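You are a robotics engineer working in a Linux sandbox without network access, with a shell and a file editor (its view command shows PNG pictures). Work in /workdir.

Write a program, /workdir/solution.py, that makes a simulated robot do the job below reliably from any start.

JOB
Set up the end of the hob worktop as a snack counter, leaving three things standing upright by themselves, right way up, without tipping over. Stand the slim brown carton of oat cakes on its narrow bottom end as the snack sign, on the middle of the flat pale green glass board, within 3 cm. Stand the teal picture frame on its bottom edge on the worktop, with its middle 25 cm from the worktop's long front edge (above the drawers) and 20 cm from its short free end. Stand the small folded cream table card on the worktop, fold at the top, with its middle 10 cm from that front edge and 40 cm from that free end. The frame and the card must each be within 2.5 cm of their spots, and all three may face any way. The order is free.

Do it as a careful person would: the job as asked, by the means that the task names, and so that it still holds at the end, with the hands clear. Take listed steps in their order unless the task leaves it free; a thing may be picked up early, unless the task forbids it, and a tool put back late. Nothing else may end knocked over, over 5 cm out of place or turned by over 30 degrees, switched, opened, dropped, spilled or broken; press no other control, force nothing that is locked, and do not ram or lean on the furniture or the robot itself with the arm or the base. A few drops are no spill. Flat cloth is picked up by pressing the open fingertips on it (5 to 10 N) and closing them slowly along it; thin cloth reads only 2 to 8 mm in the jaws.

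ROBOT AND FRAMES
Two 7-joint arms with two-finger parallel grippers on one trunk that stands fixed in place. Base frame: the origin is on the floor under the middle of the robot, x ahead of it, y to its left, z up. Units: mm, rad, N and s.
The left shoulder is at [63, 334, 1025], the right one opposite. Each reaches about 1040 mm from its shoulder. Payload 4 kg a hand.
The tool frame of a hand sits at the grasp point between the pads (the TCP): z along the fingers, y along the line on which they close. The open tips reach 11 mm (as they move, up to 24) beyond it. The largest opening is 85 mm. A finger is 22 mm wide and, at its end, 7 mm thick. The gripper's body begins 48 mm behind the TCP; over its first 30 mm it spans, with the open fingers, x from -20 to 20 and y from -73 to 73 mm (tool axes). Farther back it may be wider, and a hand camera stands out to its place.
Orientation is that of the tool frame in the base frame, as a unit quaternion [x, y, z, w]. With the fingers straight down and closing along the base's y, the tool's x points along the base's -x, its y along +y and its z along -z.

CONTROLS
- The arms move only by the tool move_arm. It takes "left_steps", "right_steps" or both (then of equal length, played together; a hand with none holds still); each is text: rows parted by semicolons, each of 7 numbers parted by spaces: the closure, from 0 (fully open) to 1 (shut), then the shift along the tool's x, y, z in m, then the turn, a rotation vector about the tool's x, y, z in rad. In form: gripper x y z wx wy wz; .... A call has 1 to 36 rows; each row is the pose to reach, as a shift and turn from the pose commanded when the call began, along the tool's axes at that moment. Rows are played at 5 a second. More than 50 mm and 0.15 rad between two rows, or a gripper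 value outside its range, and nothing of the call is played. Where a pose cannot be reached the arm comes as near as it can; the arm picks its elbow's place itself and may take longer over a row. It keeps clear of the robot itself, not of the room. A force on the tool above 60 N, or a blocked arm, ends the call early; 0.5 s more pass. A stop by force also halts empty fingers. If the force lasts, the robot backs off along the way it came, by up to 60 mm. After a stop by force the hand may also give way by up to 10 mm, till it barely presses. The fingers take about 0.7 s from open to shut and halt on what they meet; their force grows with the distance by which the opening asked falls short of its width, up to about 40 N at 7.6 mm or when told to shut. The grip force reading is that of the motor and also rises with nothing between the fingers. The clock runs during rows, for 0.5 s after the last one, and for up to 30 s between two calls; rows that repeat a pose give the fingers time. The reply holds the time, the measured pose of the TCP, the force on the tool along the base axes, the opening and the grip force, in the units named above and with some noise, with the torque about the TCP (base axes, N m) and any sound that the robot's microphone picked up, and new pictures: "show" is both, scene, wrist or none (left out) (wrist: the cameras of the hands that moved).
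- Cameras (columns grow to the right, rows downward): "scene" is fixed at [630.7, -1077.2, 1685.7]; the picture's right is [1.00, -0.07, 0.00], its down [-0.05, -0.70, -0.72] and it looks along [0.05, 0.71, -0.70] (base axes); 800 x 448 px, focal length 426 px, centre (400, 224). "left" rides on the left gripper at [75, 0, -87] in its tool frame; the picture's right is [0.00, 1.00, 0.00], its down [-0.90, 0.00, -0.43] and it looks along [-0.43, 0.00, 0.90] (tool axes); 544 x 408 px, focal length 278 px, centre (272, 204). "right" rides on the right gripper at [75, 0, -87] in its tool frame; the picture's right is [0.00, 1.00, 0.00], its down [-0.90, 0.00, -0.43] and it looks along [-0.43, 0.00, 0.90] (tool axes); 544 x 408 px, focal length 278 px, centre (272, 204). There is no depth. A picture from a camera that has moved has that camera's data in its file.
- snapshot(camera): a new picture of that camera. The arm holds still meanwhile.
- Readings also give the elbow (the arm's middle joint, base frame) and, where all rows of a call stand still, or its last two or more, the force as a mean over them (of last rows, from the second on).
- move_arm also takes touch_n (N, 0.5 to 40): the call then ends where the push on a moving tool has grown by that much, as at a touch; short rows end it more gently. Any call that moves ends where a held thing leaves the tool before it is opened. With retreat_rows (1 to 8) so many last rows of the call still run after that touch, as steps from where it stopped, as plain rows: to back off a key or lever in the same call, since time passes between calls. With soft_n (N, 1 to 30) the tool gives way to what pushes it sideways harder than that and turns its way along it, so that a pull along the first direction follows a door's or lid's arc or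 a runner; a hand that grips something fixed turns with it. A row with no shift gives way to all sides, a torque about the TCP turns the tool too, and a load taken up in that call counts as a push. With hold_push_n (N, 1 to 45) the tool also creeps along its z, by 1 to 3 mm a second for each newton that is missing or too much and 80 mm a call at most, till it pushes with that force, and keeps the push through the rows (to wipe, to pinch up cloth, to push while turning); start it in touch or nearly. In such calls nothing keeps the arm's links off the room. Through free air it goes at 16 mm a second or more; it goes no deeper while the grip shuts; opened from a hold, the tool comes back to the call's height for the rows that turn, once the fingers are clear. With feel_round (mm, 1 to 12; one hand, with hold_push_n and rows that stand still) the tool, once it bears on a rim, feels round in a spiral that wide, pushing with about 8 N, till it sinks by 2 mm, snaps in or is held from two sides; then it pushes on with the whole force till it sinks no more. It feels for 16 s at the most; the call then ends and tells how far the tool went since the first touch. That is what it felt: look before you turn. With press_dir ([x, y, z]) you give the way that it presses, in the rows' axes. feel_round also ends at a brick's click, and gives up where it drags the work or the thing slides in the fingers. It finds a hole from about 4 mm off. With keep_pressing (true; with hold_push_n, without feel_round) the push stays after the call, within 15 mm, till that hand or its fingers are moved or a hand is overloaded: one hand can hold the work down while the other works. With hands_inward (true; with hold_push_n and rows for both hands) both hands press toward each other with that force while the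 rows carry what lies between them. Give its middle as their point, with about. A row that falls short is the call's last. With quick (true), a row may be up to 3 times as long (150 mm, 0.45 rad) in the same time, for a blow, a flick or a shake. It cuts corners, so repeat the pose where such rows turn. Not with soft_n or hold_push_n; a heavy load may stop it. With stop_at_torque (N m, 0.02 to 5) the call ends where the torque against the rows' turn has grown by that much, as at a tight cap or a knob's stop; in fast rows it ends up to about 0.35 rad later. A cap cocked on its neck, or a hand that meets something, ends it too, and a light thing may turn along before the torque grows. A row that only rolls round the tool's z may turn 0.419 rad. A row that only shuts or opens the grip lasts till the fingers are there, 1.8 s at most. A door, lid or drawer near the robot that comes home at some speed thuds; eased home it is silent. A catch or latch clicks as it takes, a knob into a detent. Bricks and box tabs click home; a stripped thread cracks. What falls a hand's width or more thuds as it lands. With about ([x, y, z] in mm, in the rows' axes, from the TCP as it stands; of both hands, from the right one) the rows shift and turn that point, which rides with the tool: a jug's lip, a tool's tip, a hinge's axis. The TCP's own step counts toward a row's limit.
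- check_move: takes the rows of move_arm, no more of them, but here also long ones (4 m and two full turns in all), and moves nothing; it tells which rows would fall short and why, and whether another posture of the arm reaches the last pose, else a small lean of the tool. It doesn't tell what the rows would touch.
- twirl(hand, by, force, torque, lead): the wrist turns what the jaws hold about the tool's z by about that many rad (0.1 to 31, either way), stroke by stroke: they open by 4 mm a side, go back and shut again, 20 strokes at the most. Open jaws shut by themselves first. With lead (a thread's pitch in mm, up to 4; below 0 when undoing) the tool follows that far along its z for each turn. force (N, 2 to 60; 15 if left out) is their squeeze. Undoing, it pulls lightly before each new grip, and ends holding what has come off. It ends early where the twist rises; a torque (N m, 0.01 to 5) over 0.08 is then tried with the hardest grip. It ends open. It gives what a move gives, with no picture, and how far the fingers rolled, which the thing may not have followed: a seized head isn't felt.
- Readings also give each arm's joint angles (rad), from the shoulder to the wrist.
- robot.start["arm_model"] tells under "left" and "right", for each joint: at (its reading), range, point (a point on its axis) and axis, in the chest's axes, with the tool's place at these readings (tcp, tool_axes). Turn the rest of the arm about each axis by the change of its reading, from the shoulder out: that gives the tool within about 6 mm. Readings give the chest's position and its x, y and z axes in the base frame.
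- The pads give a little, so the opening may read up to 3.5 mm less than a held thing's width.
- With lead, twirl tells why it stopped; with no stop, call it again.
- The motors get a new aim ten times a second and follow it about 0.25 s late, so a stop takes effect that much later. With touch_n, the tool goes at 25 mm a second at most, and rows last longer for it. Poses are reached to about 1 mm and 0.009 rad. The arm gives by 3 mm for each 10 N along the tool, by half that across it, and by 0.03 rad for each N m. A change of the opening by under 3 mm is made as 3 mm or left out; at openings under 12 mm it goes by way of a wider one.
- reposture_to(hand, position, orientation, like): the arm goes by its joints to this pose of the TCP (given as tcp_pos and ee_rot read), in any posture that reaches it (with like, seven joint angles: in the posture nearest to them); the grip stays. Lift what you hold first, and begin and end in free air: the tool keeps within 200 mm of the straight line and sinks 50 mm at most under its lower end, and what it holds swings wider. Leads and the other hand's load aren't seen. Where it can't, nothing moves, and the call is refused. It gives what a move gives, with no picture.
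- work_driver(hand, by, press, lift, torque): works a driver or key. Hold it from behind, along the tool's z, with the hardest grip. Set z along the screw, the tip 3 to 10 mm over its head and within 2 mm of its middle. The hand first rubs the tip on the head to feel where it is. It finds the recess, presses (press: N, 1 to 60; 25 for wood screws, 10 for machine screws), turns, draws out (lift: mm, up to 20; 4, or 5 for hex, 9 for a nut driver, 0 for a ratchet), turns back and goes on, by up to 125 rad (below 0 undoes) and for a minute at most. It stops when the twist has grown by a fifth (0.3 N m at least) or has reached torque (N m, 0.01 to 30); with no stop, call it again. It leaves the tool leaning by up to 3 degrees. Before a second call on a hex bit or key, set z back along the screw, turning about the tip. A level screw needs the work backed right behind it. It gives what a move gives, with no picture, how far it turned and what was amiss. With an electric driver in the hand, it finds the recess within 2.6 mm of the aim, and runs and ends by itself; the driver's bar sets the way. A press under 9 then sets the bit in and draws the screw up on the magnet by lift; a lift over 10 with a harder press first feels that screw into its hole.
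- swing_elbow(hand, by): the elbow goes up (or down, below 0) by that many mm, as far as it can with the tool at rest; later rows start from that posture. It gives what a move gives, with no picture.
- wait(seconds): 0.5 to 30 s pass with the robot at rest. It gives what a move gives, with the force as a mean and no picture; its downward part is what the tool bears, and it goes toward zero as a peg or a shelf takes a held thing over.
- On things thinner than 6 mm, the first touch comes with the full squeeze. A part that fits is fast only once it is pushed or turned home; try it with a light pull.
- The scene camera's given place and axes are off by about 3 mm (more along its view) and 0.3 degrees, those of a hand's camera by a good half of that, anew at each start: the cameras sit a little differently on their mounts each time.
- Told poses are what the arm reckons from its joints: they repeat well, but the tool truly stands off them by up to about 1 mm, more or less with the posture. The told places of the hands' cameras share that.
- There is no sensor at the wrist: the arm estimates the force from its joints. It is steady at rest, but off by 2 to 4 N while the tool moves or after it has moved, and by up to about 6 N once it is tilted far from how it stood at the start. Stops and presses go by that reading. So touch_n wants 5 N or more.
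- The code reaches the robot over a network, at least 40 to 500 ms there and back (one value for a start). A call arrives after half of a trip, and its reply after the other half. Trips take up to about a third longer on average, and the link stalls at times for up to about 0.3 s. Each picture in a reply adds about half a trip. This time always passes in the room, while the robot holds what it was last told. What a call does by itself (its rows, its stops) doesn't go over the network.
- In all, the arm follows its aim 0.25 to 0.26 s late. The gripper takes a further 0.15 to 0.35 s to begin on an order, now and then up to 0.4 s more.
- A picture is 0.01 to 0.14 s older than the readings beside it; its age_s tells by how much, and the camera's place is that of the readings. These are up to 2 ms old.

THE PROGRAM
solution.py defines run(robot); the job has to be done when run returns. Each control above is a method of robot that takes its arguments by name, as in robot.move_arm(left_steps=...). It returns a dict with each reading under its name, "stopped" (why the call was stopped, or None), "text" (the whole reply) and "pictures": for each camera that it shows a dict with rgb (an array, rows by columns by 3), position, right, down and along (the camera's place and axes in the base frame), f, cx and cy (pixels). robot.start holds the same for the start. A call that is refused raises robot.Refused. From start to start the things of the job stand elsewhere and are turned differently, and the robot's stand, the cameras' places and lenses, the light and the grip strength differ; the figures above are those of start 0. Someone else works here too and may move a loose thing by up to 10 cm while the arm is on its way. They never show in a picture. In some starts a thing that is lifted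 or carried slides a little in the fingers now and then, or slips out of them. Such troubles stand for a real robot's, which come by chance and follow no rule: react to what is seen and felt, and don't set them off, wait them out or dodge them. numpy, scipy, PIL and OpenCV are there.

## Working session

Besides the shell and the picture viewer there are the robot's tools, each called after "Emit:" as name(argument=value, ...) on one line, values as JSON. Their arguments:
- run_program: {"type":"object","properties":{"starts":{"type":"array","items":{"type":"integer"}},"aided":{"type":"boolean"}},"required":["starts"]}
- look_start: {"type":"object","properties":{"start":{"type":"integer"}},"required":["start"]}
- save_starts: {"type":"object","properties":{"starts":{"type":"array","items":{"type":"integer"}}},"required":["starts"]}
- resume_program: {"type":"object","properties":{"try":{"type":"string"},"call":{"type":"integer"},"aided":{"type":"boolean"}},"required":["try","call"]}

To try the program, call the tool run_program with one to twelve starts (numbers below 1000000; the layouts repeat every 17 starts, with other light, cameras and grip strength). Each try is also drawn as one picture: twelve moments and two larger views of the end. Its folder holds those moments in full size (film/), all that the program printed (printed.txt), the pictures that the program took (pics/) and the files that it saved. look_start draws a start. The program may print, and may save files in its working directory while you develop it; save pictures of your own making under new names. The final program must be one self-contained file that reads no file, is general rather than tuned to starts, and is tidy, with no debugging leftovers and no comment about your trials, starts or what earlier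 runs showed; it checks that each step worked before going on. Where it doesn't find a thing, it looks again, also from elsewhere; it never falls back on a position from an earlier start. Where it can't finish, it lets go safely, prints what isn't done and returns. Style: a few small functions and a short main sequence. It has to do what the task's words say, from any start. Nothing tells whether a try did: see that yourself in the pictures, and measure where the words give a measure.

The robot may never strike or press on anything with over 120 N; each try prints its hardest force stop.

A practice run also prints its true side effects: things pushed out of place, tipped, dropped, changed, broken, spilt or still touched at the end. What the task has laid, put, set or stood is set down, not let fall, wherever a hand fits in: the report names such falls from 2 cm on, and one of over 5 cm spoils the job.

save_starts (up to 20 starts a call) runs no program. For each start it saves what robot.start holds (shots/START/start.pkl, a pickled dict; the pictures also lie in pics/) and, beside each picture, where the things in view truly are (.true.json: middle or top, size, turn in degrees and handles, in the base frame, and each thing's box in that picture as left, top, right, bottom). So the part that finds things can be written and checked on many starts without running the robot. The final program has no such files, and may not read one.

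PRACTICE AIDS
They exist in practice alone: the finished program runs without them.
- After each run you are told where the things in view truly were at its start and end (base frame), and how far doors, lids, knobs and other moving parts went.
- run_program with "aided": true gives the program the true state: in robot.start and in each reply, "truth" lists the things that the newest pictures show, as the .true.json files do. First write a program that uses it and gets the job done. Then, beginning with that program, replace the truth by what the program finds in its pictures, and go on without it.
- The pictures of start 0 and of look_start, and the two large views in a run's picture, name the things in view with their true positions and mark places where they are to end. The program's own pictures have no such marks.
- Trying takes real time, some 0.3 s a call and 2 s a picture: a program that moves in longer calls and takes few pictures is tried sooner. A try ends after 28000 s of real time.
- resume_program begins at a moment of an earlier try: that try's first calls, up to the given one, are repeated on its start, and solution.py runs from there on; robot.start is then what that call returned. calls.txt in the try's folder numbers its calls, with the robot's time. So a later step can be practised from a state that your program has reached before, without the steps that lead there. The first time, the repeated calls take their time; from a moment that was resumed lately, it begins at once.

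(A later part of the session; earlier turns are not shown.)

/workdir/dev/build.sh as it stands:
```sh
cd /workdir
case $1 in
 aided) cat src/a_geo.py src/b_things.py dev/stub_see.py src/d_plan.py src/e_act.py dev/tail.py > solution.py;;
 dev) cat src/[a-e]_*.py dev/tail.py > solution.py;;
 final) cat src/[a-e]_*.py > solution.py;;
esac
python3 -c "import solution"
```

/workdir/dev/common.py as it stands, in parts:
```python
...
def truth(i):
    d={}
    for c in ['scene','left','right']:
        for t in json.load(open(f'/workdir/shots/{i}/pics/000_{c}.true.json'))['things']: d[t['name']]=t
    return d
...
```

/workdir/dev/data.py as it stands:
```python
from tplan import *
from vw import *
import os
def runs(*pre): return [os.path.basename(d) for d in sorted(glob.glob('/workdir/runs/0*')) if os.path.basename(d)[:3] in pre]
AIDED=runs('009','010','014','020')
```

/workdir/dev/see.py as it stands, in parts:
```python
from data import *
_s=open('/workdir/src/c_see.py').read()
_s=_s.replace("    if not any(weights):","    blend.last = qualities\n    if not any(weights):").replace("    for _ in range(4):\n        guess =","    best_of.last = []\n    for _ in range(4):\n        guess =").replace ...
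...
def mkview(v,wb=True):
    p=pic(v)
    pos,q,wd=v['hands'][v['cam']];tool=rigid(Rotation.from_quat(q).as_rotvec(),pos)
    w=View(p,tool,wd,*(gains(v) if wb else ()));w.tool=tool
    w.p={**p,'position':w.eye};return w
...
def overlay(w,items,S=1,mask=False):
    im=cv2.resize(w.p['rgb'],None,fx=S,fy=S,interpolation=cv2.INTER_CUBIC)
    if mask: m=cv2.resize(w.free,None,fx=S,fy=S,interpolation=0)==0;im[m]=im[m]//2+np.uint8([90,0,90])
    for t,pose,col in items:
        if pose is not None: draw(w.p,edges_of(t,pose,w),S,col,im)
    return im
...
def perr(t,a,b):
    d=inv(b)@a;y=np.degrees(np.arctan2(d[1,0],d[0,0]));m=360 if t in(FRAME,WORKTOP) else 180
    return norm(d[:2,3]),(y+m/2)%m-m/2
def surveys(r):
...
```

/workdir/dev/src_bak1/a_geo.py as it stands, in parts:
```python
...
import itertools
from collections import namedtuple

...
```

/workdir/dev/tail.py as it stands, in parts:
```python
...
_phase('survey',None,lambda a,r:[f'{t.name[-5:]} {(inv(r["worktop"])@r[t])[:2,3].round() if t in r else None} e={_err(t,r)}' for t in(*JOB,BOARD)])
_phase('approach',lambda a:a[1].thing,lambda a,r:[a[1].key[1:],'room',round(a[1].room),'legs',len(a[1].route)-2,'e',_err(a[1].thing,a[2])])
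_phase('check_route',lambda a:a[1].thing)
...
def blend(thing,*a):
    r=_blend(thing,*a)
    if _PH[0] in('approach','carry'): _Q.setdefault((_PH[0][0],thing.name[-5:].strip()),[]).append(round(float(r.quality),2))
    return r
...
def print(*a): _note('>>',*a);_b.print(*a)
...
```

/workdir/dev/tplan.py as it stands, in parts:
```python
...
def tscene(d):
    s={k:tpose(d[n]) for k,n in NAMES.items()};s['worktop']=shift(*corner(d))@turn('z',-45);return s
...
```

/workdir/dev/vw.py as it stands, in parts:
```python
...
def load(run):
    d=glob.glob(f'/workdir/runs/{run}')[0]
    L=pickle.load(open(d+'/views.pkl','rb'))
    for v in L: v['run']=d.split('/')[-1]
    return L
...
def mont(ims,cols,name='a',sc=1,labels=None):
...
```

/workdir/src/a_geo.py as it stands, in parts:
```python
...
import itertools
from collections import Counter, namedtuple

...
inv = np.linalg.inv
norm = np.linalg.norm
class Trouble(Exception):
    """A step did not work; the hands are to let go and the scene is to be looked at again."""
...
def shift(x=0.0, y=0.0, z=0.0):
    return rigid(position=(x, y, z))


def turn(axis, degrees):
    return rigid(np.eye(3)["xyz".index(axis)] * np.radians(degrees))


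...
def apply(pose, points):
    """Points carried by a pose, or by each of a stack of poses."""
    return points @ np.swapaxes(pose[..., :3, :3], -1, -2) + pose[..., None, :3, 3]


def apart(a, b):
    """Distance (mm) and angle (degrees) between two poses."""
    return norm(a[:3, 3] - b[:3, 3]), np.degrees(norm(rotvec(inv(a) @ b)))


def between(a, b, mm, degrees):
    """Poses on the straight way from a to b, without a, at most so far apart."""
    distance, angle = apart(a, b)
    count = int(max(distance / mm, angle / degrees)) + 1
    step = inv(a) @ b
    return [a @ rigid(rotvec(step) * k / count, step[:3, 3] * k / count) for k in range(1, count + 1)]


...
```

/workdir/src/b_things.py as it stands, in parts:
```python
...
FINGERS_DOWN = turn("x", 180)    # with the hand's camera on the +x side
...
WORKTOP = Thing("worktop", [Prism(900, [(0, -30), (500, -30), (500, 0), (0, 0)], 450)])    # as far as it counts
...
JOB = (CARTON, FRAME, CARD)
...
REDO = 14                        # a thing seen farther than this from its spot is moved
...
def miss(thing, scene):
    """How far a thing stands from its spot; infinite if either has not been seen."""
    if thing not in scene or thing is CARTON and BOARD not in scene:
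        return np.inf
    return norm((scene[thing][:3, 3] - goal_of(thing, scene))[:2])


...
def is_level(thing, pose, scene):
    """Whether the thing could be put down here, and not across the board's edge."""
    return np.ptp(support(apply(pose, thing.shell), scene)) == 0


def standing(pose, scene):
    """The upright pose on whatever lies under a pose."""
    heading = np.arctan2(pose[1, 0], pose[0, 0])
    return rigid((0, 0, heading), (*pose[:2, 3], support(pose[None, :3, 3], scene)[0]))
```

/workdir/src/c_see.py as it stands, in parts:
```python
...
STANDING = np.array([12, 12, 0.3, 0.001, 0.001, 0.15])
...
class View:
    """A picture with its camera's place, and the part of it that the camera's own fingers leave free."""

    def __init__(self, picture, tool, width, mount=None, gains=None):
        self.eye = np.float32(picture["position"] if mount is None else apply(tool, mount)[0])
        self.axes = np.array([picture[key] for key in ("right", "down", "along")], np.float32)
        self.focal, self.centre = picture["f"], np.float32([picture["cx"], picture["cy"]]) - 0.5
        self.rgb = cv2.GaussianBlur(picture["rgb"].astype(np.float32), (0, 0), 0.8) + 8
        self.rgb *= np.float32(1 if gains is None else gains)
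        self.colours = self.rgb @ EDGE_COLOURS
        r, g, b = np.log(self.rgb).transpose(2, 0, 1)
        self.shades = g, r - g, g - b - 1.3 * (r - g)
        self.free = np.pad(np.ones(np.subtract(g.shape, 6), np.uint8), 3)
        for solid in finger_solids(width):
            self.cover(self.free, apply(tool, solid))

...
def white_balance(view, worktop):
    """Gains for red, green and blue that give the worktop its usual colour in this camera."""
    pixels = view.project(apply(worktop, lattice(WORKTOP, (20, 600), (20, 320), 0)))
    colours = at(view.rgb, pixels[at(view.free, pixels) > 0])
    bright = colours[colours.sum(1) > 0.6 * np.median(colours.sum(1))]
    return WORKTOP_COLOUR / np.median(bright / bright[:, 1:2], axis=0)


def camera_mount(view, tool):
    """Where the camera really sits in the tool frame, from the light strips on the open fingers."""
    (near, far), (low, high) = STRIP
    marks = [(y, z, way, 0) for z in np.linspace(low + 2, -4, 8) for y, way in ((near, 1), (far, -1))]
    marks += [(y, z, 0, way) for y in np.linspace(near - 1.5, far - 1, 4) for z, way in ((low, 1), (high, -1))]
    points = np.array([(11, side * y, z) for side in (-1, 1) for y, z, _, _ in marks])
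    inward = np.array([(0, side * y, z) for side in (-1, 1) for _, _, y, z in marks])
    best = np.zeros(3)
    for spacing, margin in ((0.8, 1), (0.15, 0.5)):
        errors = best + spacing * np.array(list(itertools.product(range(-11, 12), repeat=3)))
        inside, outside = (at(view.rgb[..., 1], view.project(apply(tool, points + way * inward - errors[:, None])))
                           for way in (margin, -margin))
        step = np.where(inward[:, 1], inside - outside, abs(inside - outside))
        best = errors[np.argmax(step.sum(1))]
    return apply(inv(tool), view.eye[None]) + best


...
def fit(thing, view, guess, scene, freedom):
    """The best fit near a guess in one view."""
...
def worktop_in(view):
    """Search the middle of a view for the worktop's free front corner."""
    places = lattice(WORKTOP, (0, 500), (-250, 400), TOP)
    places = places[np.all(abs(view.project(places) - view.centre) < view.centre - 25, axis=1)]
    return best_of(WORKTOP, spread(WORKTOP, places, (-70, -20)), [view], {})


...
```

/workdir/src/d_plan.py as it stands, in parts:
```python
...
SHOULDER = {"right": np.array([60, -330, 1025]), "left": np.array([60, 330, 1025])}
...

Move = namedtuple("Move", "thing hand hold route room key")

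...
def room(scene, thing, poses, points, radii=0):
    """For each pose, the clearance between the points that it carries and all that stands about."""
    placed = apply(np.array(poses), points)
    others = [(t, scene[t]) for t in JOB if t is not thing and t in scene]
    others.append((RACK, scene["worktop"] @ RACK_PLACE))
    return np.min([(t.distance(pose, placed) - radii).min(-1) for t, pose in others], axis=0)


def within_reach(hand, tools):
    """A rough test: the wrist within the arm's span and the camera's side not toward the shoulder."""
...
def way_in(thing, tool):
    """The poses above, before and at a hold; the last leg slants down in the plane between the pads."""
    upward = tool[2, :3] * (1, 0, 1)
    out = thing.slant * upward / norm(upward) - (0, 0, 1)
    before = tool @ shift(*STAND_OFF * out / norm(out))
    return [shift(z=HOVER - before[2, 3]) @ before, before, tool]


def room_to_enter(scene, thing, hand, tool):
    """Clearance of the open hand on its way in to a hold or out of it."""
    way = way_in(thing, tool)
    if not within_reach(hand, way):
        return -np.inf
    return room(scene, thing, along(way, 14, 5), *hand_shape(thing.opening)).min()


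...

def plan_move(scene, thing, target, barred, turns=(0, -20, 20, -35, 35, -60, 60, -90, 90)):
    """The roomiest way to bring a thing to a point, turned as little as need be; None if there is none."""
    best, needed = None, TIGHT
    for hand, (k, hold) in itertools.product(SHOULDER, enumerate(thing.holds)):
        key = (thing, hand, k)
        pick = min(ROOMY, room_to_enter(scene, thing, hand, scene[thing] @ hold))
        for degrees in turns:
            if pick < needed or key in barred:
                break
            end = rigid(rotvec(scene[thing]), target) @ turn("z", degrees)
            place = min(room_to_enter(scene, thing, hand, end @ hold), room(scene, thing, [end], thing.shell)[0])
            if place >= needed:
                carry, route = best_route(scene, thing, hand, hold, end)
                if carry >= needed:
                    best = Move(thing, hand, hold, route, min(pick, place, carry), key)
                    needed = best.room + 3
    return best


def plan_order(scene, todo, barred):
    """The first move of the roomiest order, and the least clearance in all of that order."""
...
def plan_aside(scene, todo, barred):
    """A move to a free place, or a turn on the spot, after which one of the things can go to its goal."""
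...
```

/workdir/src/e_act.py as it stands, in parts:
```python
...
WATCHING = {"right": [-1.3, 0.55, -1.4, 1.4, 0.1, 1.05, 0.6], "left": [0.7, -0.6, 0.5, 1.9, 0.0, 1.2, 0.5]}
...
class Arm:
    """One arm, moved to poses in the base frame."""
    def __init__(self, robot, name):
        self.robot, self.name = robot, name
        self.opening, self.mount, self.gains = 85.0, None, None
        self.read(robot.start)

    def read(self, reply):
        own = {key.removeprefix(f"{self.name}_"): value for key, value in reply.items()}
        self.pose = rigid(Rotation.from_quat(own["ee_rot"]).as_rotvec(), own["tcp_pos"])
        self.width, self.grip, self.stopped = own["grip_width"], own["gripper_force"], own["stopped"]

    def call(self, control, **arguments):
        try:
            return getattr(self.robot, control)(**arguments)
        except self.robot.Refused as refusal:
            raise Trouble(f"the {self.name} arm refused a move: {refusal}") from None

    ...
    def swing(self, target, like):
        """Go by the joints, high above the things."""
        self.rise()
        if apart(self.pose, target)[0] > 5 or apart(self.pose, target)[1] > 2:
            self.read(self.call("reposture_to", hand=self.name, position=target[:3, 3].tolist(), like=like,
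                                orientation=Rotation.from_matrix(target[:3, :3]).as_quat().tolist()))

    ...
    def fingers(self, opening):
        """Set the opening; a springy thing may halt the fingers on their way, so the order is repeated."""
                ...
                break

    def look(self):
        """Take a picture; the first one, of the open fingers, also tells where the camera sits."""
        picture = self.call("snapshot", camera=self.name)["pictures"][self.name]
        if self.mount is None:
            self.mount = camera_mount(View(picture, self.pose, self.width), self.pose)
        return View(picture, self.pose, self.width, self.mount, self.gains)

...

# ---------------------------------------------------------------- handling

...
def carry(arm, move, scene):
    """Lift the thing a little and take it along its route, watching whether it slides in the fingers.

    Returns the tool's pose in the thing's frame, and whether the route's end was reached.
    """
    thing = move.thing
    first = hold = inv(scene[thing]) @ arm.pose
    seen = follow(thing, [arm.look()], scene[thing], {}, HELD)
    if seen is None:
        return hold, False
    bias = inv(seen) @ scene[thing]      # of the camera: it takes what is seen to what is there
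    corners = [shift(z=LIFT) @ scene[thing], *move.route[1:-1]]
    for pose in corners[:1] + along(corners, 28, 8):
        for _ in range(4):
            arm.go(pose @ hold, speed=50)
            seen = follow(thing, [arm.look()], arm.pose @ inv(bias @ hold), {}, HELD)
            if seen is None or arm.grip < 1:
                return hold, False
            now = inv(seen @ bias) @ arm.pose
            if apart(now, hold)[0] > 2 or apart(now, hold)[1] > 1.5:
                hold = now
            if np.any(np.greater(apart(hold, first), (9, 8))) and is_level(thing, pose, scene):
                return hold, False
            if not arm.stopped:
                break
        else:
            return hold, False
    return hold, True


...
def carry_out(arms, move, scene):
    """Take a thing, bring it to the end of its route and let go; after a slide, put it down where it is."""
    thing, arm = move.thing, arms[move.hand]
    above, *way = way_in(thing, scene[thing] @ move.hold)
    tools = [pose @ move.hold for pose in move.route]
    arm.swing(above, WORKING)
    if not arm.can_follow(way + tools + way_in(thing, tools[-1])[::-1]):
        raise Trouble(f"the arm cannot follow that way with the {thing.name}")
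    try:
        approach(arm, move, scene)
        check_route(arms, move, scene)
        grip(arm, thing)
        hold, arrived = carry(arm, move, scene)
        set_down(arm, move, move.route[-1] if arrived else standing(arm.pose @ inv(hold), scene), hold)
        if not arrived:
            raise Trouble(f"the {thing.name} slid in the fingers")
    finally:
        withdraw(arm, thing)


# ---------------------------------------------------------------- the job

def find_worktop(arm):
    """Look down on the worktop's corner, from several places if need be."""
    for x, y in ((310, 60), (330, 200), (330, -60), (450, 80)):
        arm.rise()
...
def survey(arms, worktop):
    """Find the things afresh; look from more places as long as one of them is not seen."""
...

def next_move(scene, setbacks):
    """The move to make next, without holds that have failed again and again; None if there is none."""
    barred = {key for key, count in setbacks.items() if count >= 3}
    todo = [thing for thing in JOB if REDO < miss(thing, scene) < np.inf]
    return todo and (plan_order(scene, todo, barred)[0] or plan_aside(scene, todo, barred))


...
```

View /workdir/runs/028_start2008/film.png

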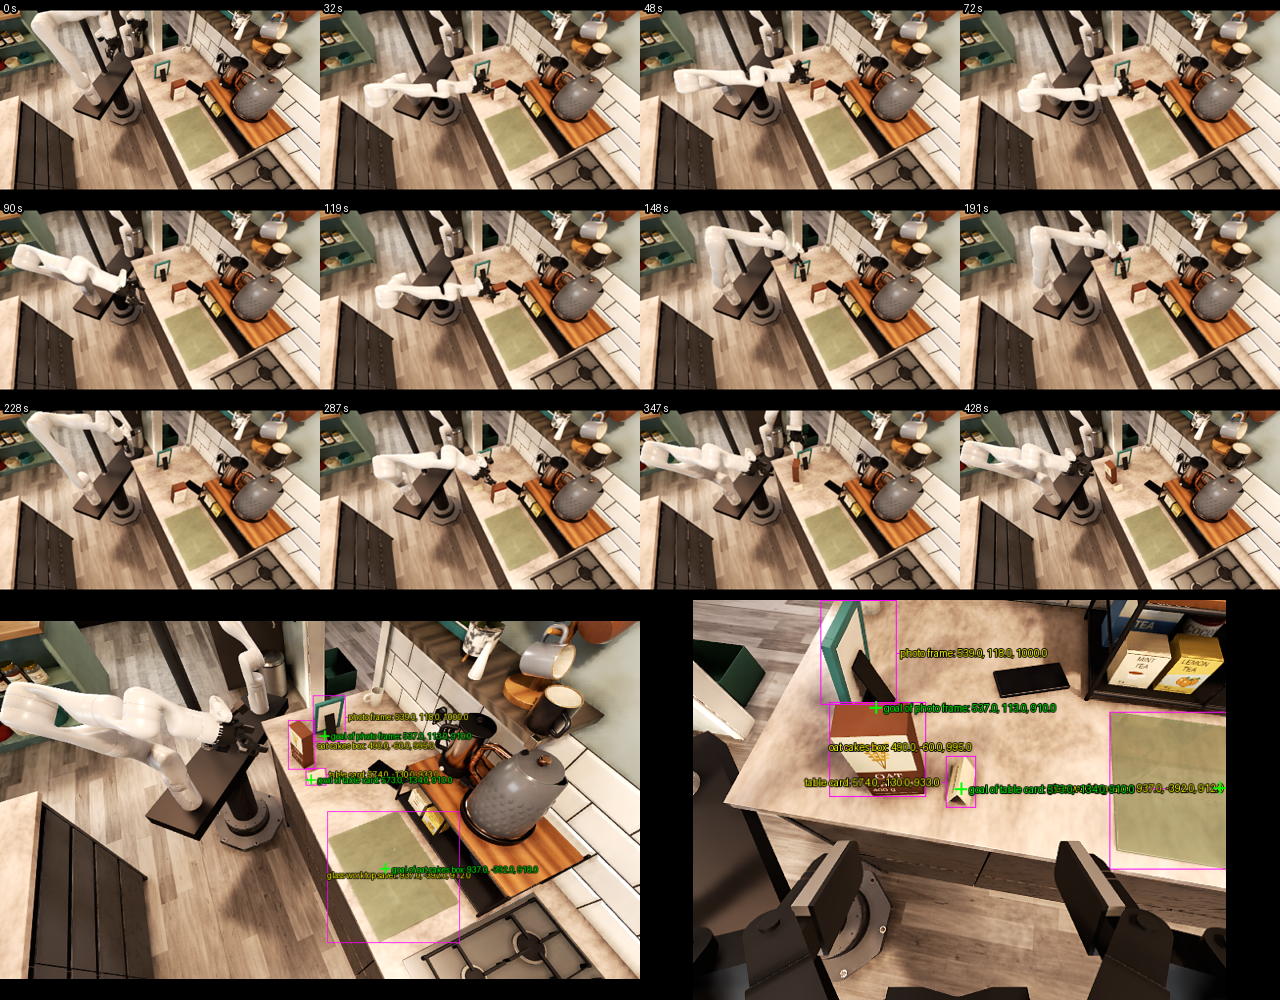

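```bash
cd /workdir && python3 - <<'E'
s=open('src/a_geo.py').read()
s=s.replace('''def between(a, b, mm, degrees):''','''def close(a, b, mm, degrees):
    distance, angle = apart(a, b)
    return distance <= mm and angle <= degrees


def between(a, b, mm, degrees):''')
open('src/a_geo.py','w').write(s)

s=open('src/d_plan.py').read()
s=s.replace('"thing hand hold route room key"','"thing hand hold route room"')
s=s.replace('''    """Clearance of the open hand on its way in to a hold or out of it."""
    way = way_in(thing, tool)
    if not within_reach(hand, way):
''','''    """Clearance of the open hand on its way in to a hold or out of it; none where it has failed twice."""
    way = way_in(thing, tool)
    failures = sum(name == hand and close(tool, pose, 12, 8) for name, pose in scene["failures"])
    if failures >= 2 or not within_reach(hand, way):
''')
s=s.replace('''    for hand, (k, hold) in itertools.product(SHOULDER, enumerate(thing.holds)):
        key = (thing, hand, k)
''','''    for hand, hold in itertools.product(SHOULDER, thing.holds):
''')
s=s.replace("if pick < needed or key in barred:","if pick < needed:").replace(", min(pick, place, carry), key)",", min(pick, place, carry))").replace(", barred","")
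open('src/d_plan.py','w').write(s)

s=open('src/e_act.py').read()
s=s.replace("if apart(self.pose, target)[0] > 5 or apart(self.pose, target)[1] > 2:","if not close(self.pose, target, 5, 2):")
s=s.replace("if apart(now, hold)[0] > 2 or apart(now, hold)[1] > 1.5:","if not close(now, hold, 2, 1.5):")
s=s.replace("if np.any(np.greater(apart(hold, first), (9, 8))) and is_level","if not close(hold, first, 9, 8) and is_level")
s=s.replace('''            raise Trouble(f"the {thing.name} slid in the fingers")
''','''            print(f"Looking again: the {thing.name} slid in the fingers.")
''')
old=s[s.index('def next_move('):]
new='''def next_move(scene):
    """The move to make next; None if there is none."""
    todo = [thing for thing in JOB if REDO < miss(thing, scene) < np.inf]
    return (plan_order(scene, todo)[0] or plan_aside(scene, todo)) if todo else None


def run(robot):
    arms = {name: Arm(robot, name) for name in SHOULDER}
    scene, failures = {}, []
    try:
        worktop = find_worktop(arms["left"])
        for moves_left in range(MOST_MOVES, -1, -1):
            scene = {**survey(arms, worktop), "failures": failures}
            move = next_move(scene) if moves_left else None
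            if move is None:
                break
            try:
                carry_out(arms, move, scene)
            except Trouble as trouble:
                print(f"Looking again: {trouble}.")
                failures += [(move.hand, pose @ move.hold) for pose in (scene[move.thing], move.route[-1])]
    except Trouble as trouble:
        print(f"Stopping: {trouble}.")
    for thing in JOB:
        if miss(thing, scene) > REDO:
            print(f"Not done: the {thing.name} was not seen standing on its spot.")
'''
s=s.replace(old,new)
s=s.replace('''# ---------------------------------------------------------------- the job
''','''# ---------------------------------------------------------------- the job

MOST_MOVES = 24

''')
open('src/e_act.py','w').write(s)
s=open('src/a_geo.py').read()
s=s.replace("from collections import Counter, namedtuple","from collections import namedtuple")
open('src/a_geo.py','w').write(s)
s=open('dev/tail.py').read()
s=s.replace("a[1].key[1:]","(a[1].hand,[h is a[1].hold for h in a[1].thing.holds].index(True))")
open('dev/tail.py','w').write(s)
E
sh dev/build.sh dev; cat dev/tplan.py; cd dev; python3 - <<'E'
from see import *
ims=[]
for r in('028_start2010','028_start2003'):
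    v=load(r)[0];w=mkview(v);T=tscene(v['truth'])['worktop'];p=worktop_in(w);print((inv(T)@p)[:2,3],blend.last)
    ims.append(overlay(w,[(WORKTOP,p,(0,255,0)),(WORKTOP,T,(255,0,0))],S=3)[100:700,300:1200])
    S=surveys(r)[0];W=[mkview(v) for v in S]
    for w in W: f=fit(WORKTOP,w,p,{},STANDING);print('  ',round(f.quality,2),round(f.weight,1),(inv(T)@f.pose)[:2,3].round(1),perr(WORKTOP,f.pose,T)[1].round(2))
mont(ims,2,sc=.8)
E
```

```text
import sys,time
from common import *
exec(''.join(open(f'/workdir/src/{n}.py').read() for n in ['a_geo','b_things','d_plan']))
NAMES={CARTON:'oat cakes box',FRAME:'photo frame',CARD:'table card',BOARD:'glass worktop saver'}
def tpose(t): return shift(*t['centre'][:2],t['foot_top_z'][0])@turn('z',t['yaw']+(90 if 'glass' in t['name'] else 180))
def tscene(d):
    s={k:tpose(d[n]) for k,n in NAMES.items()};s['worktop']=shift(*corner(d))@turn('z',-45);return s
if __name__=='__main__':
  for i in range(17):
    s=tscene(truth(i));t0=time.time();out=[];todo=list(JOB)
    while todo:
        m=plan_order(s,todo,set())[0]
        if not m: out.append('FAIL');break
        out.append((m.thing.name[-5:],*m.key[1:],round(m.room),len(m.route)-2));s[m.thing]=m.route[-1];todo.remove(m.thing)
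    print(i,*out,round(time.time()-t0,1))
[-0.80642185  3.43523347] (np.float32(0.45554402),)
   0.73 1.4 [ 13.9 -11.1] 1.18
   0.89 8.5 [-0.  5.] -0.08
   0.86 5.7 [-6.2  4.3] -0.1
[0.56259695 1.74614631] (np.float32(0.93659437),)
   0.91 3.5 [-1.5  1.1] -0.06
   0.86 7.5 [-0.3  0.6] -0.08
   0.86 5.6 [-8.9  7.5] -0.22
```

View /workdir/v/a.png

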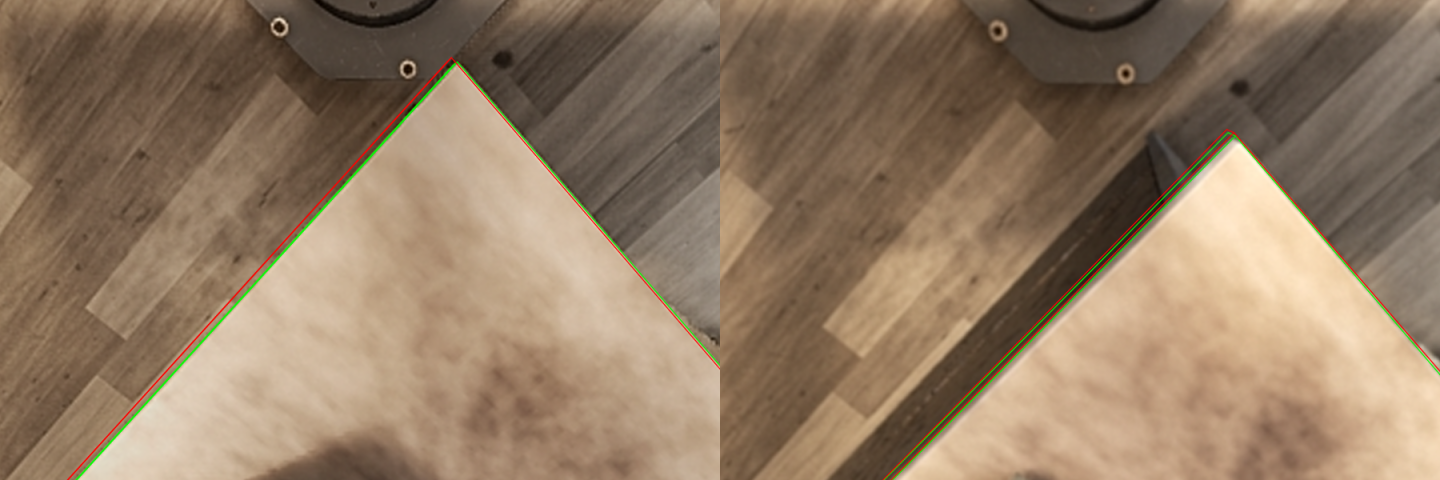

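```bash
cd /workdir/dev; cat > t_cal2.py <<'E'
from see import *
np.set_printoptions(suppress=True)
D={}
for r in runs('024','026','027','028'):
    L=load(r)
    for cam in('left','right'):
        V=[v for v in L if v['cam']==cam and v['phase'][0] in('survey','find_worktop')][:7]
        M=[]
        for v in V:
            w=mkview(v,False);M.append(camera_mount(w,w.tool)[0]-apply(inv(w.tool),w.eye[None])[0])
        M=np.array(M);med=np.median(M,0);e=norm(M-med,axis=1);D.setdefault(cam,[]).append([e[0],e[1:].max(),*med])
        if e.max()>1: print(r,cam,med.round(1),e.round(1),M[e.argmax()].round(1))
for c,v in D.items(): print(c,np.percentile(v,[0,50,90,100],axis=0).T.round(1).tolist())
E
python3 t_cal2.py
```

```text
024_start0 left [-0.2  0.1  1. ] [1.  0.2 0.3 0.3 0.3 0.3] [0.8 0.5 1. ]
024_start1 left [ 0.  -0.4  0. ] [1.9 0.  0.2 0.2 0.3 0.2 0.2] [ 1.6 -1.2  0.7]
024_start1 right [ 2.4  0.2 -1.6] [0.  0.2 1.2 0.6 1.  0.2 0.5] [ 2.2  1.3 -2. ]
026_start10 right [-2.   0.2 -0.8] [0.1 0.3 1.  0.1 0.7 0.2 0.8] [-2.4 -0.8 -1. ]
026_start11 left [ 0.7 -1.5 -3. ] [1.4 0.2 0.2 0.3 0.3 0.4] [ 1.8 -1.1 -2.2]
026_start12 right [-1.9  0.3 -2.4] [0.4 0.4 1.  0.2 1.1 0.4 0.6] [-1.8 -0.8 -2.4]
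026_start14 left [ 1.5  1.1 -2. ] [1.2 0.3 0.4 0.  0.  0.2 0. ] [ 2.5  1.  -1.5]
026_start3 left [ 1.5  0.  -0.2] [1.  0.3 0.4 0.1 0.2 0.1 0.3] [2.1 0.6 0.3]
026_start4 left [0.3 0.6 1.2] [1.  0.1 0.1 0.1 0.1 0.1] [0.7 1.6 1.2]
026_start6 left [-1.   0.4  0.5] [1.3 0.1 0.3 0.1 0.1 0.1] [0.2 0.6 1.2]
026_start7 left [-0.1  1.  -0.4] [9.  0.3 0.2 0.3 0.2 0.2] [-4.3 -3.4  6.4]
026_start8 left [-1.3  1.   2.6] [1.  0.2 0.2 0.  0.  0.2 0. ] [-1.   1.9  2.5]
027_start1008 left [ 1.2 -0.3 -1.8] [1.4 0.3 0.3 0.3 0.2 0.3] [ 2.5  0.  -1.8]
027_start1008 right [-3.3  2.4  3.7] [0.5 0.6 0.2 0.  0.4 0.3 1.3] [-4.   3.5  3.7]
027_start1020 left [ 0.7  0.3 -4.8] [1.7 0.2 0.2 0.1 0.1 0.  0.1] [ 1.6  1.3 -3.8]
027_start1021 left [-1.1 -0.2  0. ] [1.2 0.1 0.3 0.2 0.  0. ] [-0.5  0.6  0.7]
027_start1021 right [ 0.8  1.5 -1. ] [0.4 0.5 1.2 0.  0.9 0.1 0.2] [ 0.2  1.3 -1.9]
027_start1028 left [-1.3 -1.   1.6] [1.5 0.2 0.2 0.  0.  0.2] [-0.5 -2.3  1.7]
027_start1032 left [ 0.3 -1.1 -1.9] [1.  0.2 0.1 0.1 0.2 0.1] [ 1.3 -1.2 -1.6]
027_start1038 left [ 0.8  0.  -3.5] [1.4 0.3 0.3 0.2 0.2 0.2 0. ] [ 1.9 -0.4 -2.7]
027_start15 left [-1.3  1.  -3. ] [1.1 0.4 0.6 0.2 0.2 0.  0. ] [-1.   2.  -2.9]
028_start2000 left [1.2 0.6 1. ] [1.2 0.2 0.2 0.2 0.  0.2 0.2] [ 1.2 -0.3  1.8]
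028_start2003 left [-0.3  1.2 -1.8] [1.3 0.2 0.3 0.  0.1 0.2 0.2] [ 0.7  1.  -1. ]
028_start2004 right [ 0.7  0.  -3.2] [0.2 0.2 1.1 0.2 0.8 0.  0.6] [ 0.  -0.8 -3.7]
028_start2005 left [ 1.2  0.8 -6.6] [1.1 0.1 0.1 0.1 0.2 0.  0.2] [ 0.7 -0.2 -6.5]
028_start2006 right [-0.2 -0.6 -2. ] [0.  0.2 0.  0.5 0.6 1.  0.8] [ 0.3 -0.6 -2.8]
028_start2008 left [-2.9 -1.5  3.2] [1.3 0.1 0.1 0.  0.2 0.2 0.3] [-2.1 -0.8  4. ]
028_start2009 left [-0.2  0.5 -2.9] [1.5 0.5 0.5 0.3 0.  0.1 0.2] [ 1.2  0.8 -2.5]
028_start2010 left [-0.5 -1.5 -0.7] [10.6  0.   0.   0.2  0.2  0.   0. ] [-4.8  3.6  7.7]
028_start2010 right [-2.1  0.1  1.2] [0.2 0.2 0.5 0.2 0.9 0.5 1.2] [-2.4 -0.8  0.7]
028_start2011 left [ 1.  -0.2 -1. ] [1.2 0.2 0.2 0.3 0.3 0.  0.5] [ 1.1 -1.3 -1.1]
left [[0.2, 1.0, 1.5, 10.6], [0.1, 0.3, 0.4, 0.6], [-2.9, 0.0, 1.5, 1.8], [-2.1, 0.0, 1.1, 2.2], [-6.6, -0.5, 1.3, 4.2]]
right [[0.0, 0.2, 0.5, 0.7], [0.4, 0.8, 1.1, 1.3], [-3.3, -0.6, 0.8, 2.4], [-2.9, 0.3, 2.4, 3.5], [-5.5, -0.4, 4.2, 5.9]]
```

```bash
cd /workdir && python3 - <<'E'
s=open('src/e_act.py').read()
s=s.replace('''        self.opening, self.mount, self.gains = 85.0, None, None
''','''        self.opening, self.calibrations = 85.0, []
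''')
old=s[s.index('    def look(self):'):s.index('# ---------------------------------------------------------------- handling')]
new='''    def look(self, calibrate_on=None):
        """Take a picture. One of the open fingers and the worktop also tells the camera's place and colour cast."""
        picture = self.call("snapshot", camera=self.name)["pictures"][self.name]
        if calibrate_on is not None:
            raw = View(picture, self.pose, self.width)
            self.calibrations.append((camera_mount(raw, self.pose), white_balance(raw, calibrate_on)))
        mount, gains = np.median(self.calibrations, axis=0) if self.calibrations else (None, 1)
        return View(picture, self.pose, self.width, mount, gains)

    def look_from(self, worktop, x, y, z, heading, tilt):
        lookout = worktop @ shift(x, y, z) @ turn("z", heading) @ turn("y", -tilt) @ FINGERS_DOWN
        self.swing(lookout, WATCHING[self.name])
        if self.opening < 85:
            self.fingers(85)
        return self.look(calibrate_on=worktop)


'''
s=s.replace(old,new)
open('src/e_act.py','w').write(s)
s=open('src/c_see.py').read()
s=s.replace("mount=None, gains=None):","mount=None, gains=1):").replace("apply(tool, mount)[0])","apply(tool, mount[None])[0])").replace("np.float32(1 if gains is None else gains)","np.float32(gains)").replace("return apply(inv(tool), view.eye[None]) + best","return apply(inv(tool), view.eye[None])[0] + best")
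open('src/c_see.py','w').write(s)
E
cd dev; cat > t_top2.py <<'E'
from see import *
np.set_printoptions(suppress=True)
E=[];G=[]
for r in runs('024','026','027','028'):
    L=load(r);v=L[0];T=tscene(v['truth'])['worktop'];row=[]
    for wb in(False,True):
        p=worktop_in(mkview(v,wb));row+=list(((inv(T)@p@shift(300,175))[:2,3]-(300,175)))
    E.append(row)
    g=np.array([white_balance(mkview(u,False),T) for u in L if u['cam']=='right' and u['phase'][0]=='survey'])
    G.append(np.log(np.median(g,0)/g[0])[[0,2]])
print(np.percentile(E,[0,10,50,90,100],axis=0).round(1));print(np.percentile(G,[0,50,100],axis=0).round(3))
E
python3 t_top2.py
```

```text
[[-4.9  0.2 -3.6  0.4]
 [-2.2  2.5 -2.4  3.1]
 [-0.1  4.5 -0.8  4.1]
 [ 1.3  6.6  0.5  5.5]
 [ 2.6  8.7  1.2  6.3]]
[[-0.042 -0.025]
 [ 0.    -0.002]
 [ 0.05   0.007]]
```

```bash
cd /workdir/dev; sed -i "s/@turn('z',-45);return s/@turn('z',-45);s['failures']=[];return s/; s/plan_order(s,todo,set())/plan_order(s,todo)/; s/\*m.key\[1:\]/m.hand/" tplan.py; cat > t_mc.py <<'E'
from tplan import *
from collections import Counter
rng=np.random.default_rng(int(sys.argv[1]));C=Counter();tm=[]
def nxt(s):
    todo=[t for t in JOB if miss(t,s)>REDO]
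    if not todo: return 'done',None
    m=plan_order(s,todo)[0]
    return ('goal',m) if m else ('aside',plan_aside(s,todo))
for it in range(int(sys.argv[2])):
    i=it%17;s=tscene(truth(i));victim=JOB[rng.choice(3,p=[.2,.2,.6])];moved=False;seq=[]
    for k in range(9):
        t0=time.time();kind,m=nxt(s);tm.append(time.time()-t0)
        if m is None: break
        if m.thing is victim and not moved:
            moved=True
            for _ in range(100):
                a=rng.uniform(0,7);p=shift(*(rng.uniform(50,100)*np.array([np.cos(a),np.sin(a)])))@s[victim]@turn('z',rng.normal(0,4))
                loc=apply(inv(s['worktop'])@p,victim.shell)
                if loc[:,:2].min()>3 and room(s,victim,[p],victim.shell)[0]>5 and is_level(victim,p,s): s[victim]=standing(p,s);where=(inv(s['worktop'])@p)[:2,3].round();break
            continue
        s[m.thing]=m.route[-1];seq.append((kind[0],m.thing.name[-5:],m.hand[0],round(m.room)))
    ok=kind=='done';C[victim.name,ok,len(seq)]+=1
    if not ok or len(seq)>3 or any(x[2]=='l' for x in seq): print(i,victim.name[-5:],where,kind,*[''.join(map(str,x)) for x in seq])
print(C,max(tm))
E
(OMP_NUM_THREADS=1 python3 t_mc.py 1 102 & OMP_NUM_THREADS=1 python3 t_mc.py 2 102; wait) | cut -c1-330
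```

```text
12  card [116. 352.] done gartonr14 gframer15 g cardl10
Counter({('table card', True, 3): 55, ('picture frame', True, 3): 27, ('oat cake carton', True, 3): 20}) 3.946138858795166
16 arton [413. 173.] aside
Counter({('table card', True, 3): 62, ('picture frame', True, 3): 20, ('oat cake carton', True, 3): 19, ('oat cake carton', False, 0): 1}) 17.544211387634277
```

```bash
cd /workdir && sh dev/build.sh dev
```

```text
(no output)
```

Emit:
run_program(starts=[2008,2012,2013,2014,2015,2016,2017,2018,2019,2020,2021,2022], aided=true)

```text
start 2008: the program ran to its end; ended at 250 s after 198 calls; force stops 0; side effects: none; picture: runs/029_start2008/film.png
truly, at the start (base frame, mm): oat cakes box middle [739.0, -149.0, 995.0], turned -135.0 degrees; glass worktop saver middle [937.0, -392.0, 912.0], turned -135.0 degrees; photo frame middle [570.0, -15.0, 1000.0], turned -135.0 degrees; hob worktop end top [601.0, 85.0, 910.0], turned -45.0 degrees; table card middle [364.0, 22.0, 933.0], turned -135.0 degrees
truly, at the end (base frame, mm): oat cakes box middle [934.0, -393.0, 1000.0], turned -155.0 degrees; glass worktop saver middle [937.0, -392.0, 912.0], turned -135.0 degrees; photo frame middle [537.0, 120.0, 1000.0], turned -135.0 degrees; hob worktop end top [601.0, 85.0, 910.0], turned -45.0 degrees; table card middle [572.0, -128.0, 933.0], turned -112.0 degrees
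truly, parts that move: kettle switch turns from 0 (shut) to 14 (open) degrees: 0 at the start, 0 to 0 on the way, 0 at the end; milk frother start button slides from 0 (shut) to 4 (open) mm: -0 at the start, -0 to -0 on the way, -0 at the end; end unit top drawer slides from 0 (shut) to 492 (open) mm: 0 at the start, 0 to 0 on the way, 0 at the end
Looking again: the table card is no longer where it was.
Looking again: the table card slid in the fingers.

start 2012: the program ran to its end; ended at 181 s after 164 calls; force stops 0; side effects: none; picture: runs/029_start2012/film.png
truly, at the start (base frame, mm): oat cakes box middle [693.0, -208.0, 995.0], turned -135.0 degrees; glass worktop saver middle [937.0, -392.0, 912.0], turned -135.0 degrees; photo frame middle [623.0, -71.0, 1000.0], turned -135.0 degrees; hob worktop end top [601.0, 85.0, 910.0], turned -45.0 degrees; table card middle [361.0, 153.0, 933.0], turned -135.0 degrees
truly, at the end (base frame, mm): oat cakes box middle [932.0, -388.0, 1000.0], turned -156.0 degrees; glass worktop saver middle [937.0, -392.0, 912.0], turned -135.0 degrees; photo frame middle [538.0, 117.0, 1000.0], turned -135.0 degrees; hob worktop end top [601.0, 85.0, 910.0], turned -45.0 degrees; table card middle [573.0, -128.0, 933.0], turned -136.0 degrees
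truly, parts that move: milk frother start button slides from 0 (shut) to 4 (open) mm: -0 at the start, -0 to -0 on the way, -0 at the end; kettle switch turns from 0 (shut) to 14 (open) degrees: 0 at the start, 0 to 0 on the way, 0 at the end; end unit top drawer slides from 0 (shut) to 492 (open) mm: 0 at the start, 0 to 0 on the way, 0 at the end

start 2013: the program ran to its end; ended at 236 s after 162 calls; force stops 0; side effects: none; picture: runs/029_start2013/film.png
truly, at the start (base frame, mm): oat cakes box middle [788.0, -264.0, 995.0], turned -135.0 degrees; glass worktop saver middle [941.0, -490.0, 912.0], turned 40.0 degrees; photo frame middle [653.0, -226.0, 1000.0], turned -135.0 degrees; hob worktop end top [601.0, 14.0, 910.0], turned -45.0 degrees; table card middle [480.0, -131.0, 933.0], turned -135.0 degrees
truly, at the end (base frame, mm): oat cakes box middle [939.0, -488.0, 1000.0], turned -155.0 degrees; glass worktop saver middle [941.0, -490.0, 912.0], turned 40.0 degrees; photo frame middle [543.0, 47.0, 1000.0], turned -135.0 degrees; hob worktop end top [601.0, 14.0, 910.0], turned -45.0 degrees; table card middle [586.0, -213.0, 933.0], turned -108.0 degrees
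truly, parts that move: milk frother start button slides from 0 (shut) to 4 (open) mm: -0 at the start, -0 to -0 on the way, -0 at the end; kettle switch turns from 0 (shut) to 14 (open) degrees: 0 at the start, 0 to 0 on the way, 0 at the end; end unit top drawer slides from 0 (shut) to 492 (open) mm: 0 at the start, 0 to 0 on the way, 0 at the end
Looking again: the table card slid in the fingers.
Looking again: the table card is no longer where it was.

start 2014: the program ran to its end; ended at 174 s after 161 calls; force stops 0; side effects: none; picture: runs/029_start2014/film.png
truly, at the start (base frame, mm): oat cakes box middle [626.0, -268.0, 995.0], turned -135.0 degrees; glass worktop saver middle [937.0, -392.0, 912.0], turned -135.0 degrees; photo frame middle [581.0, -113.0, 1000.0], turned -135.0 degrees; hob worktop end top [601.0, 85.0, 910.0], turned -45.0 degrees; table card middle [392.0, -25.0, 933.0], turned -135.0 degrees; mobile phone middle [834.0, -14.0, 914.0], turned -115.0 degrees; cocoa jug middle [657.0, 374.0, 945.0], turned -135.0 degrees; milk frother cord middle [967.0, 124.0, 1102.0]; milk frother plug middle [959.0, 202.0, 1080.0], turned -45.0 degrees
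truly, at the end (base frame, mm): oat cakes box middle [934.0, -391.0, 1000.0], turned -155.0 degrees; glass worktop saver middle [937.0, -392.0, 912.0], turned -135.0 degrees; photo frame middle [539.0, 120.0, 1000.0], turned -135.0 degrees; hob worktop end top [601.0, 85.0, 910.0], turned -45.0 degrees; table card middle [574.0, -127.0, 933.0], turned -136.0 degrees
truly, parts that move: kettle switch turns from 0 (shut) to 14 (open) degrees: 0 at the start, 0 to 0 on the way, 0 at the end

start 2015: the program ran to its end; ended at 176 s after 166 calls; force stops 0; side effects: none; picture: runs/029_start2015/film.png
truly, at the start (base frame, mm): oat cakes box middle [760.0, -293.0, 995.0], turned -135.0 degrees; glass worktop saver middle [955.0, -506.0, 912.0], turned -132.0 degrees; photo frame middle [635.0, -215.0, 1000.0], turned -135.0 degrees; hob worktop end top [601.0, 14.0, 910.0], turned -45.0 degrees; table card middle [361.0, -17.0, 933.0], turned -135.0 degrees
truly, at the end (base frame, mm): oat cakes box middle [951.0, -507.0, 1000.0], turned -155.0 degrees; glass worktop saver middle [955.0, -506.0, 912.0], turned -133.0 degrees; photo frame middle [543.0, 48.0, 1000.0], turned -135.0 degrees; hob worktop end top [601.0, 14.0, 910.0], turned -45.0 degrees; table card middle [577.0, -198.0, 933.0], turned -135.0 degrees
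truly, parts that move: kettle switch turns from 0 (shut) to 14 (open) degrees: 0 at the start, 0 to 0 on the way, 0 at the end; milk frother start button slides from 0 (shut) to 4 (open) mm: -0 at the start, -0 to -0 on the way, -0 at the end; end unit top drawer slides from 0 (shut) to 492 (open) mm: 0 at the start, 0 to 0 on the way, 0 at the end

start 2016: the program ran to its end; ended at 157 s after 146 calls; force stops 0; side effects: none; picture: runs/029_start2016/film.png
truly, at the start (base frame, mm): oat cakes box middle [782.0, -167.0, 995.0], turned -135.0 degrees; glass worktop saver middle [937.0, -392.0, 912.0], turned -135.0 degrees; photo frame middle [629.0, -79.0, 1000.0], turned -135.0 degrees; hob worktop end top [601.0, 85.0, 910.0], turned -45.0 degrees; table card middle [500.0, -57.0, 933.0], turned -135.0 degrees
truly, at the end (base frame, mm): oat cakes box middle [935.0, -392.0, 1000.0], turned -155.0 degrees; glass worktop saver middle [937.0, -392.0, 912.0], turned -135.0 degrees; photo frame middle [540.0, 118.0, 1000.0], turned -135.0 degrees; hob worktop end top [601.0, 85.0, 910.0], turned -45.0 degrees; table card middle [575.0, -130.0, 933.0], turned -137.0 degrees
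truly, parts that move: kettle switch turns from 0 (shut) to 14 (open) degrees: 0 at the start, 0 to 0 on the way, 0 at the end; milk frother start button slides from 0 (shut) to 4 (open) mm: -0 at the start, -0 to -0 on the way, -0 at the end; end unit top drawer slides from 0 (shut) to 492 (open) mm: 0 at the start, 0 to 0 on the way, 0 at the end

start 2017: the program ran to its end; ended at 231 s after 162 calls; force stops 0; side effects: none; picture: runs/029_start2017/film.png
truly, at the start (base frame, mm): oat cakes box middle [746.0, -268.0, 995.0], turned -135.0 degrees; glass worktop saver middle [937.0, -392.0, 912.0], turned -135.0 degrees; photo frame middle [674.0, -122.0, 1000.0], turned -135.0 degrees; hob worktop end top [601.0, 85.0, 910.0], turned -45.0 degrees; table card middle [494.0, -28.0, 933.0], turned -135.0 degrees
truly, at the end (base frame, mm): oat cakes box middle [936.0, -394.0, 1000.0], turned -156.0 degrees; glass worktop saver middle [937.0, -392.0, 912.0], turned -135.0 degrees; photo frame middle [543.0, 118.0, 1000.0], turned -135.0 degrees; hob worktop end top [601.0, 85.0, 910.0], turned -45.0 degrees; table card middle [578.0, -130.0, 933.0], turned -138.0 degrees
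truly, parts that move: milk frother start button slides from 0 (shut) to 4 (open) mm: -0 at the start, -0 to -0 on the way, -0 at the end; kettle switch turns from 0 (shut) to 14 (open) degrees: 0 at the start, 0 to 0 on the way, 0 at the end; end unit top drawer slides from 0 (shut) to 492 (open) mm: 0 at the start, 0 to 0 on the way, 0 at the end
Looking again: the table card is no longer where it was.

start 2018: the program ran to its end; ended at 200 s after 172 calls; force stops 0; side effects: none; picture: runs/029_start2018/film.png
truly, at the start (base frame, mm): oat cakes box middle [735.0, -157.0, 995.0], turned -135.0 degrees; glass worktop saver middle [937.0, -392.0, 912.0], turned -135.0 degrees; photo frame middle [653.0, -101.0, 1000.0], turned -135.0 degrees; hob worktop end top [601.0, 85.0, 910.0], turned -45.0 degrees; table card middle [461.0, 201.0, 933.0], turned -135.0 degrees; cocoa jug middle [657.0, 374.0, 945.0], turned -135.0 degrees; mobile phone middle [834.0, -14.0, 914.0], turned -115.0 degrees
truly, at the end (base frame, mm): oat cakes box middle [935.0, -393.0, 1000.0], turned -155.0 degrees; glass worktop saver middle [937.0, -392.0, 912.0], turned -135.0 degrees; photo frame middle [542.0, 118.0, 1000.0], turned -135.0 degrees; hob worktop end top [601.0, 85.0, 910.0], turned -45.0 degrees; table card middle [578.0, -130.0, 933.0], turned -158.0 degrees
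truly, parts that move: milk frother start button slides from 0 (shut) to 4 (open) mm: -0 at the start, -0 to -0 on the way, -0 at the end; kettle switch turns from 0 (shut) to 14 (open) degrees: 0 at the start, 0 to 0 on the way, 0 at the end; end unit top drawer slides from 0 (shut) to 492 (open) mm: 0 at the start, 0 to 0 on the way, 0 at the end

start 2019: the program ran to its end; ended at 195 s after 163 calls; force stops 0; side effects: none; picture: runs/029_start2019/film.png
truly, at the start (base frame, mm): oat cakes box middle [707.0, -216.0, 995.0], turned -135.0 degrees; glass worktop saver middle [906.0, -429.0, 912.0], turned 41.0 degrees; photo frame middle [665.0, -153.0, 1000.0], turned -135.0 degrees; hob worktop end top [601.0, 85.0, 910.0], turned -45.0 degrees; table card middle [544.0, -16.0, 933.0], turned -135.0 degrees; cocoa jug middle [657.0, 374.0, 945.0], turned -135.0 degrees; mobile phone middle [834.0, -14.0, 914.0], turned -115.0 degrees
truly, at the end (base frame, mm): oat cakes box middle [906.0, -427.0, 1000.0], turned -155.0 degrees; glass worktop saver middle [906.0, -429.0, 912.0], turned 41.0 degrees; photo frame middle [537.0, 115.0, 1000.0], turned -135.0 degrees; hob worktop end top [601.0, 85.0, 910.0], turned -45.0 degrees; table card middle [570.0, -132.0, 933.0], turned -134.0 degrees
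truly, parts that move: kettle switch turns from 0 (shut) to 14 (open) degrees: 0 at the start, 0 to 0 on the way, 0 at the end; milk frother start button slides from 0 (shut) to 4 (open) mm: -0 at the start, -0 to -0 on the way, -0 at the end; end unit top drawer slides from 0 (shut) to 492 (open) mm: 0 at the start, 0 to 0 on the way, 0 at the end

start 2020: the program ran to its end; ended at 157 s after 151 calls; force stops 0; side effects: none; picture: runs/029_start2020/film.png
truly, at the start (base frame, mm): oat cakes box middle [744.0, -269.0, 995.0], turned -135.0 degrees; glass worktop saver middle [972.0, -357.0, 912.0], turned -135.0 degrees; photo frame middle [709.0, -81.0, 1000.0], turned -135.0 degrees; hob worktop end top [636.0, 120.0, 910.0], turned -45.0 degrees; table card middle [497.0, -2.0, 933.0], turned -135.0 degrees
truly, at the end (base frame, mm): oat cakes box middle [965.0, -355.0, 1000.0], turned -155.0 degrees; glass worktop saver middle [972.0, -357.0, 912.0], turned -135.0 degrees; photo frame middle [576.0, 150.0, 1000.0], turned -134.0 degrees; hob worktop end top [636.0, 120.0, 910.0], turned -45.0 degrees; table card middle [610.0, -98.0, 933.0], turned -132.0 degrees
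truly, parts that move: milk frother start button slides from 0 (shut) to 4 (open) mm: -0 at the start, -0 to -0 on the way, -0 at the end

start 2021: the program ran to its end; ended at 208 s after 185 calls; force stops 0; side effects: none; picture: runs/029_start2021/film.png
truly, at the start (base frame, mm): oat cakes box middle [811.0, -227.0, 995.0], turned -135.0 degrees; glass worktop saver middle [945.0, -467.0, 912.0], turned -131.0 degrees; photo frame middle [692.0, -147.0, 1000.0], turned -135.0 degrees; hob worktop end top [601.0, 85.0, 910.0], turned -45.0 degrees; table card middle [559.0, -24.0, 933.0], turned -135.0 degrees
truly, at the end (base frame, mm): oat cakes box middle [943.0, -468.0, 1000.0], turned -156.0 degrees; glass worktop saver middle [945.0, -467.0, 912.0], turned -131.0 degrees; photo frame middle [541.0, 116.0, 1000.0], turned -135.0 degrees; hob worktop end top [601.0, 85.0, 910.0], turned -45.0 degrees; table card middle [575.0, -131.0, 933.0], turned -135.0 degrees
truly, parts that move: kettle switch turns from 0 (shut) to 14 (open) degrees: 0 at the start, 0 to 0 on the way, 0 at the end; milk frother start button slides from 0 (shut) to 4 (open) mm: -0 at the start, -0 to -0 on the way, -0 at the end; end unit top drawer slides from 0 (shut) to 492 (open) mm: 0 at the start, 0 to 0 on the way, 0 at the end
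Looking again: the picture frame slid in the fingers.

start 2022: the program ran to its end; ended at 296 s after 186 calls; force stops 0; side effects: none; picture: runs/029_start2022/film.png
truly, at the start (base frame, mm): oat cakes box middle [761.0, -35.0, 995.0], turned -135.0 degrees; glass worktop saver middle [928.0, -366.0, 912.0], turned -47.0 degrees; photo frame middle [616.0, 1.0, 1000.0], turned -135.0 degrees; hob worktop end top [636.0, 120.0, 910.0], turned -45.0 degrees; table card middle [507.0, 22.0, 933.0], turned -135.0 degrees
truly, at the end (base frame, mm): oat cakes box middle [927.0, -368.0, 1000.0], turned -155.0 degrees; glass worktop saver middle [928.0, -366.0, 912.0], turned -47.0 degrees; photo frame middle [576.0, 151.0, 1000.0], turned -135.0 degrees; hob worktop end top [636.0, 120.0, 910.0], turned -45.0 degrees; table card middle [609.0, -96.0, 933.0], turned -134.0 degrees
truly, parts that move: kettle switch turns from 0 (shut) to 14 (open) degrees: 0 at the start, 0 to 0 on the way, 0 at the end; milk frother start button slides from 0 (shut) to 4 (open) mm: -0 at the start, -0 to -0 on the way, -0 at the end; end unit top drawer slides from 0 (shut) to 492 (open) mm: 0 at the start, 0 to 0 on the way, 0 at the end
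Looking again: the picture frame slid in the fingers.
```

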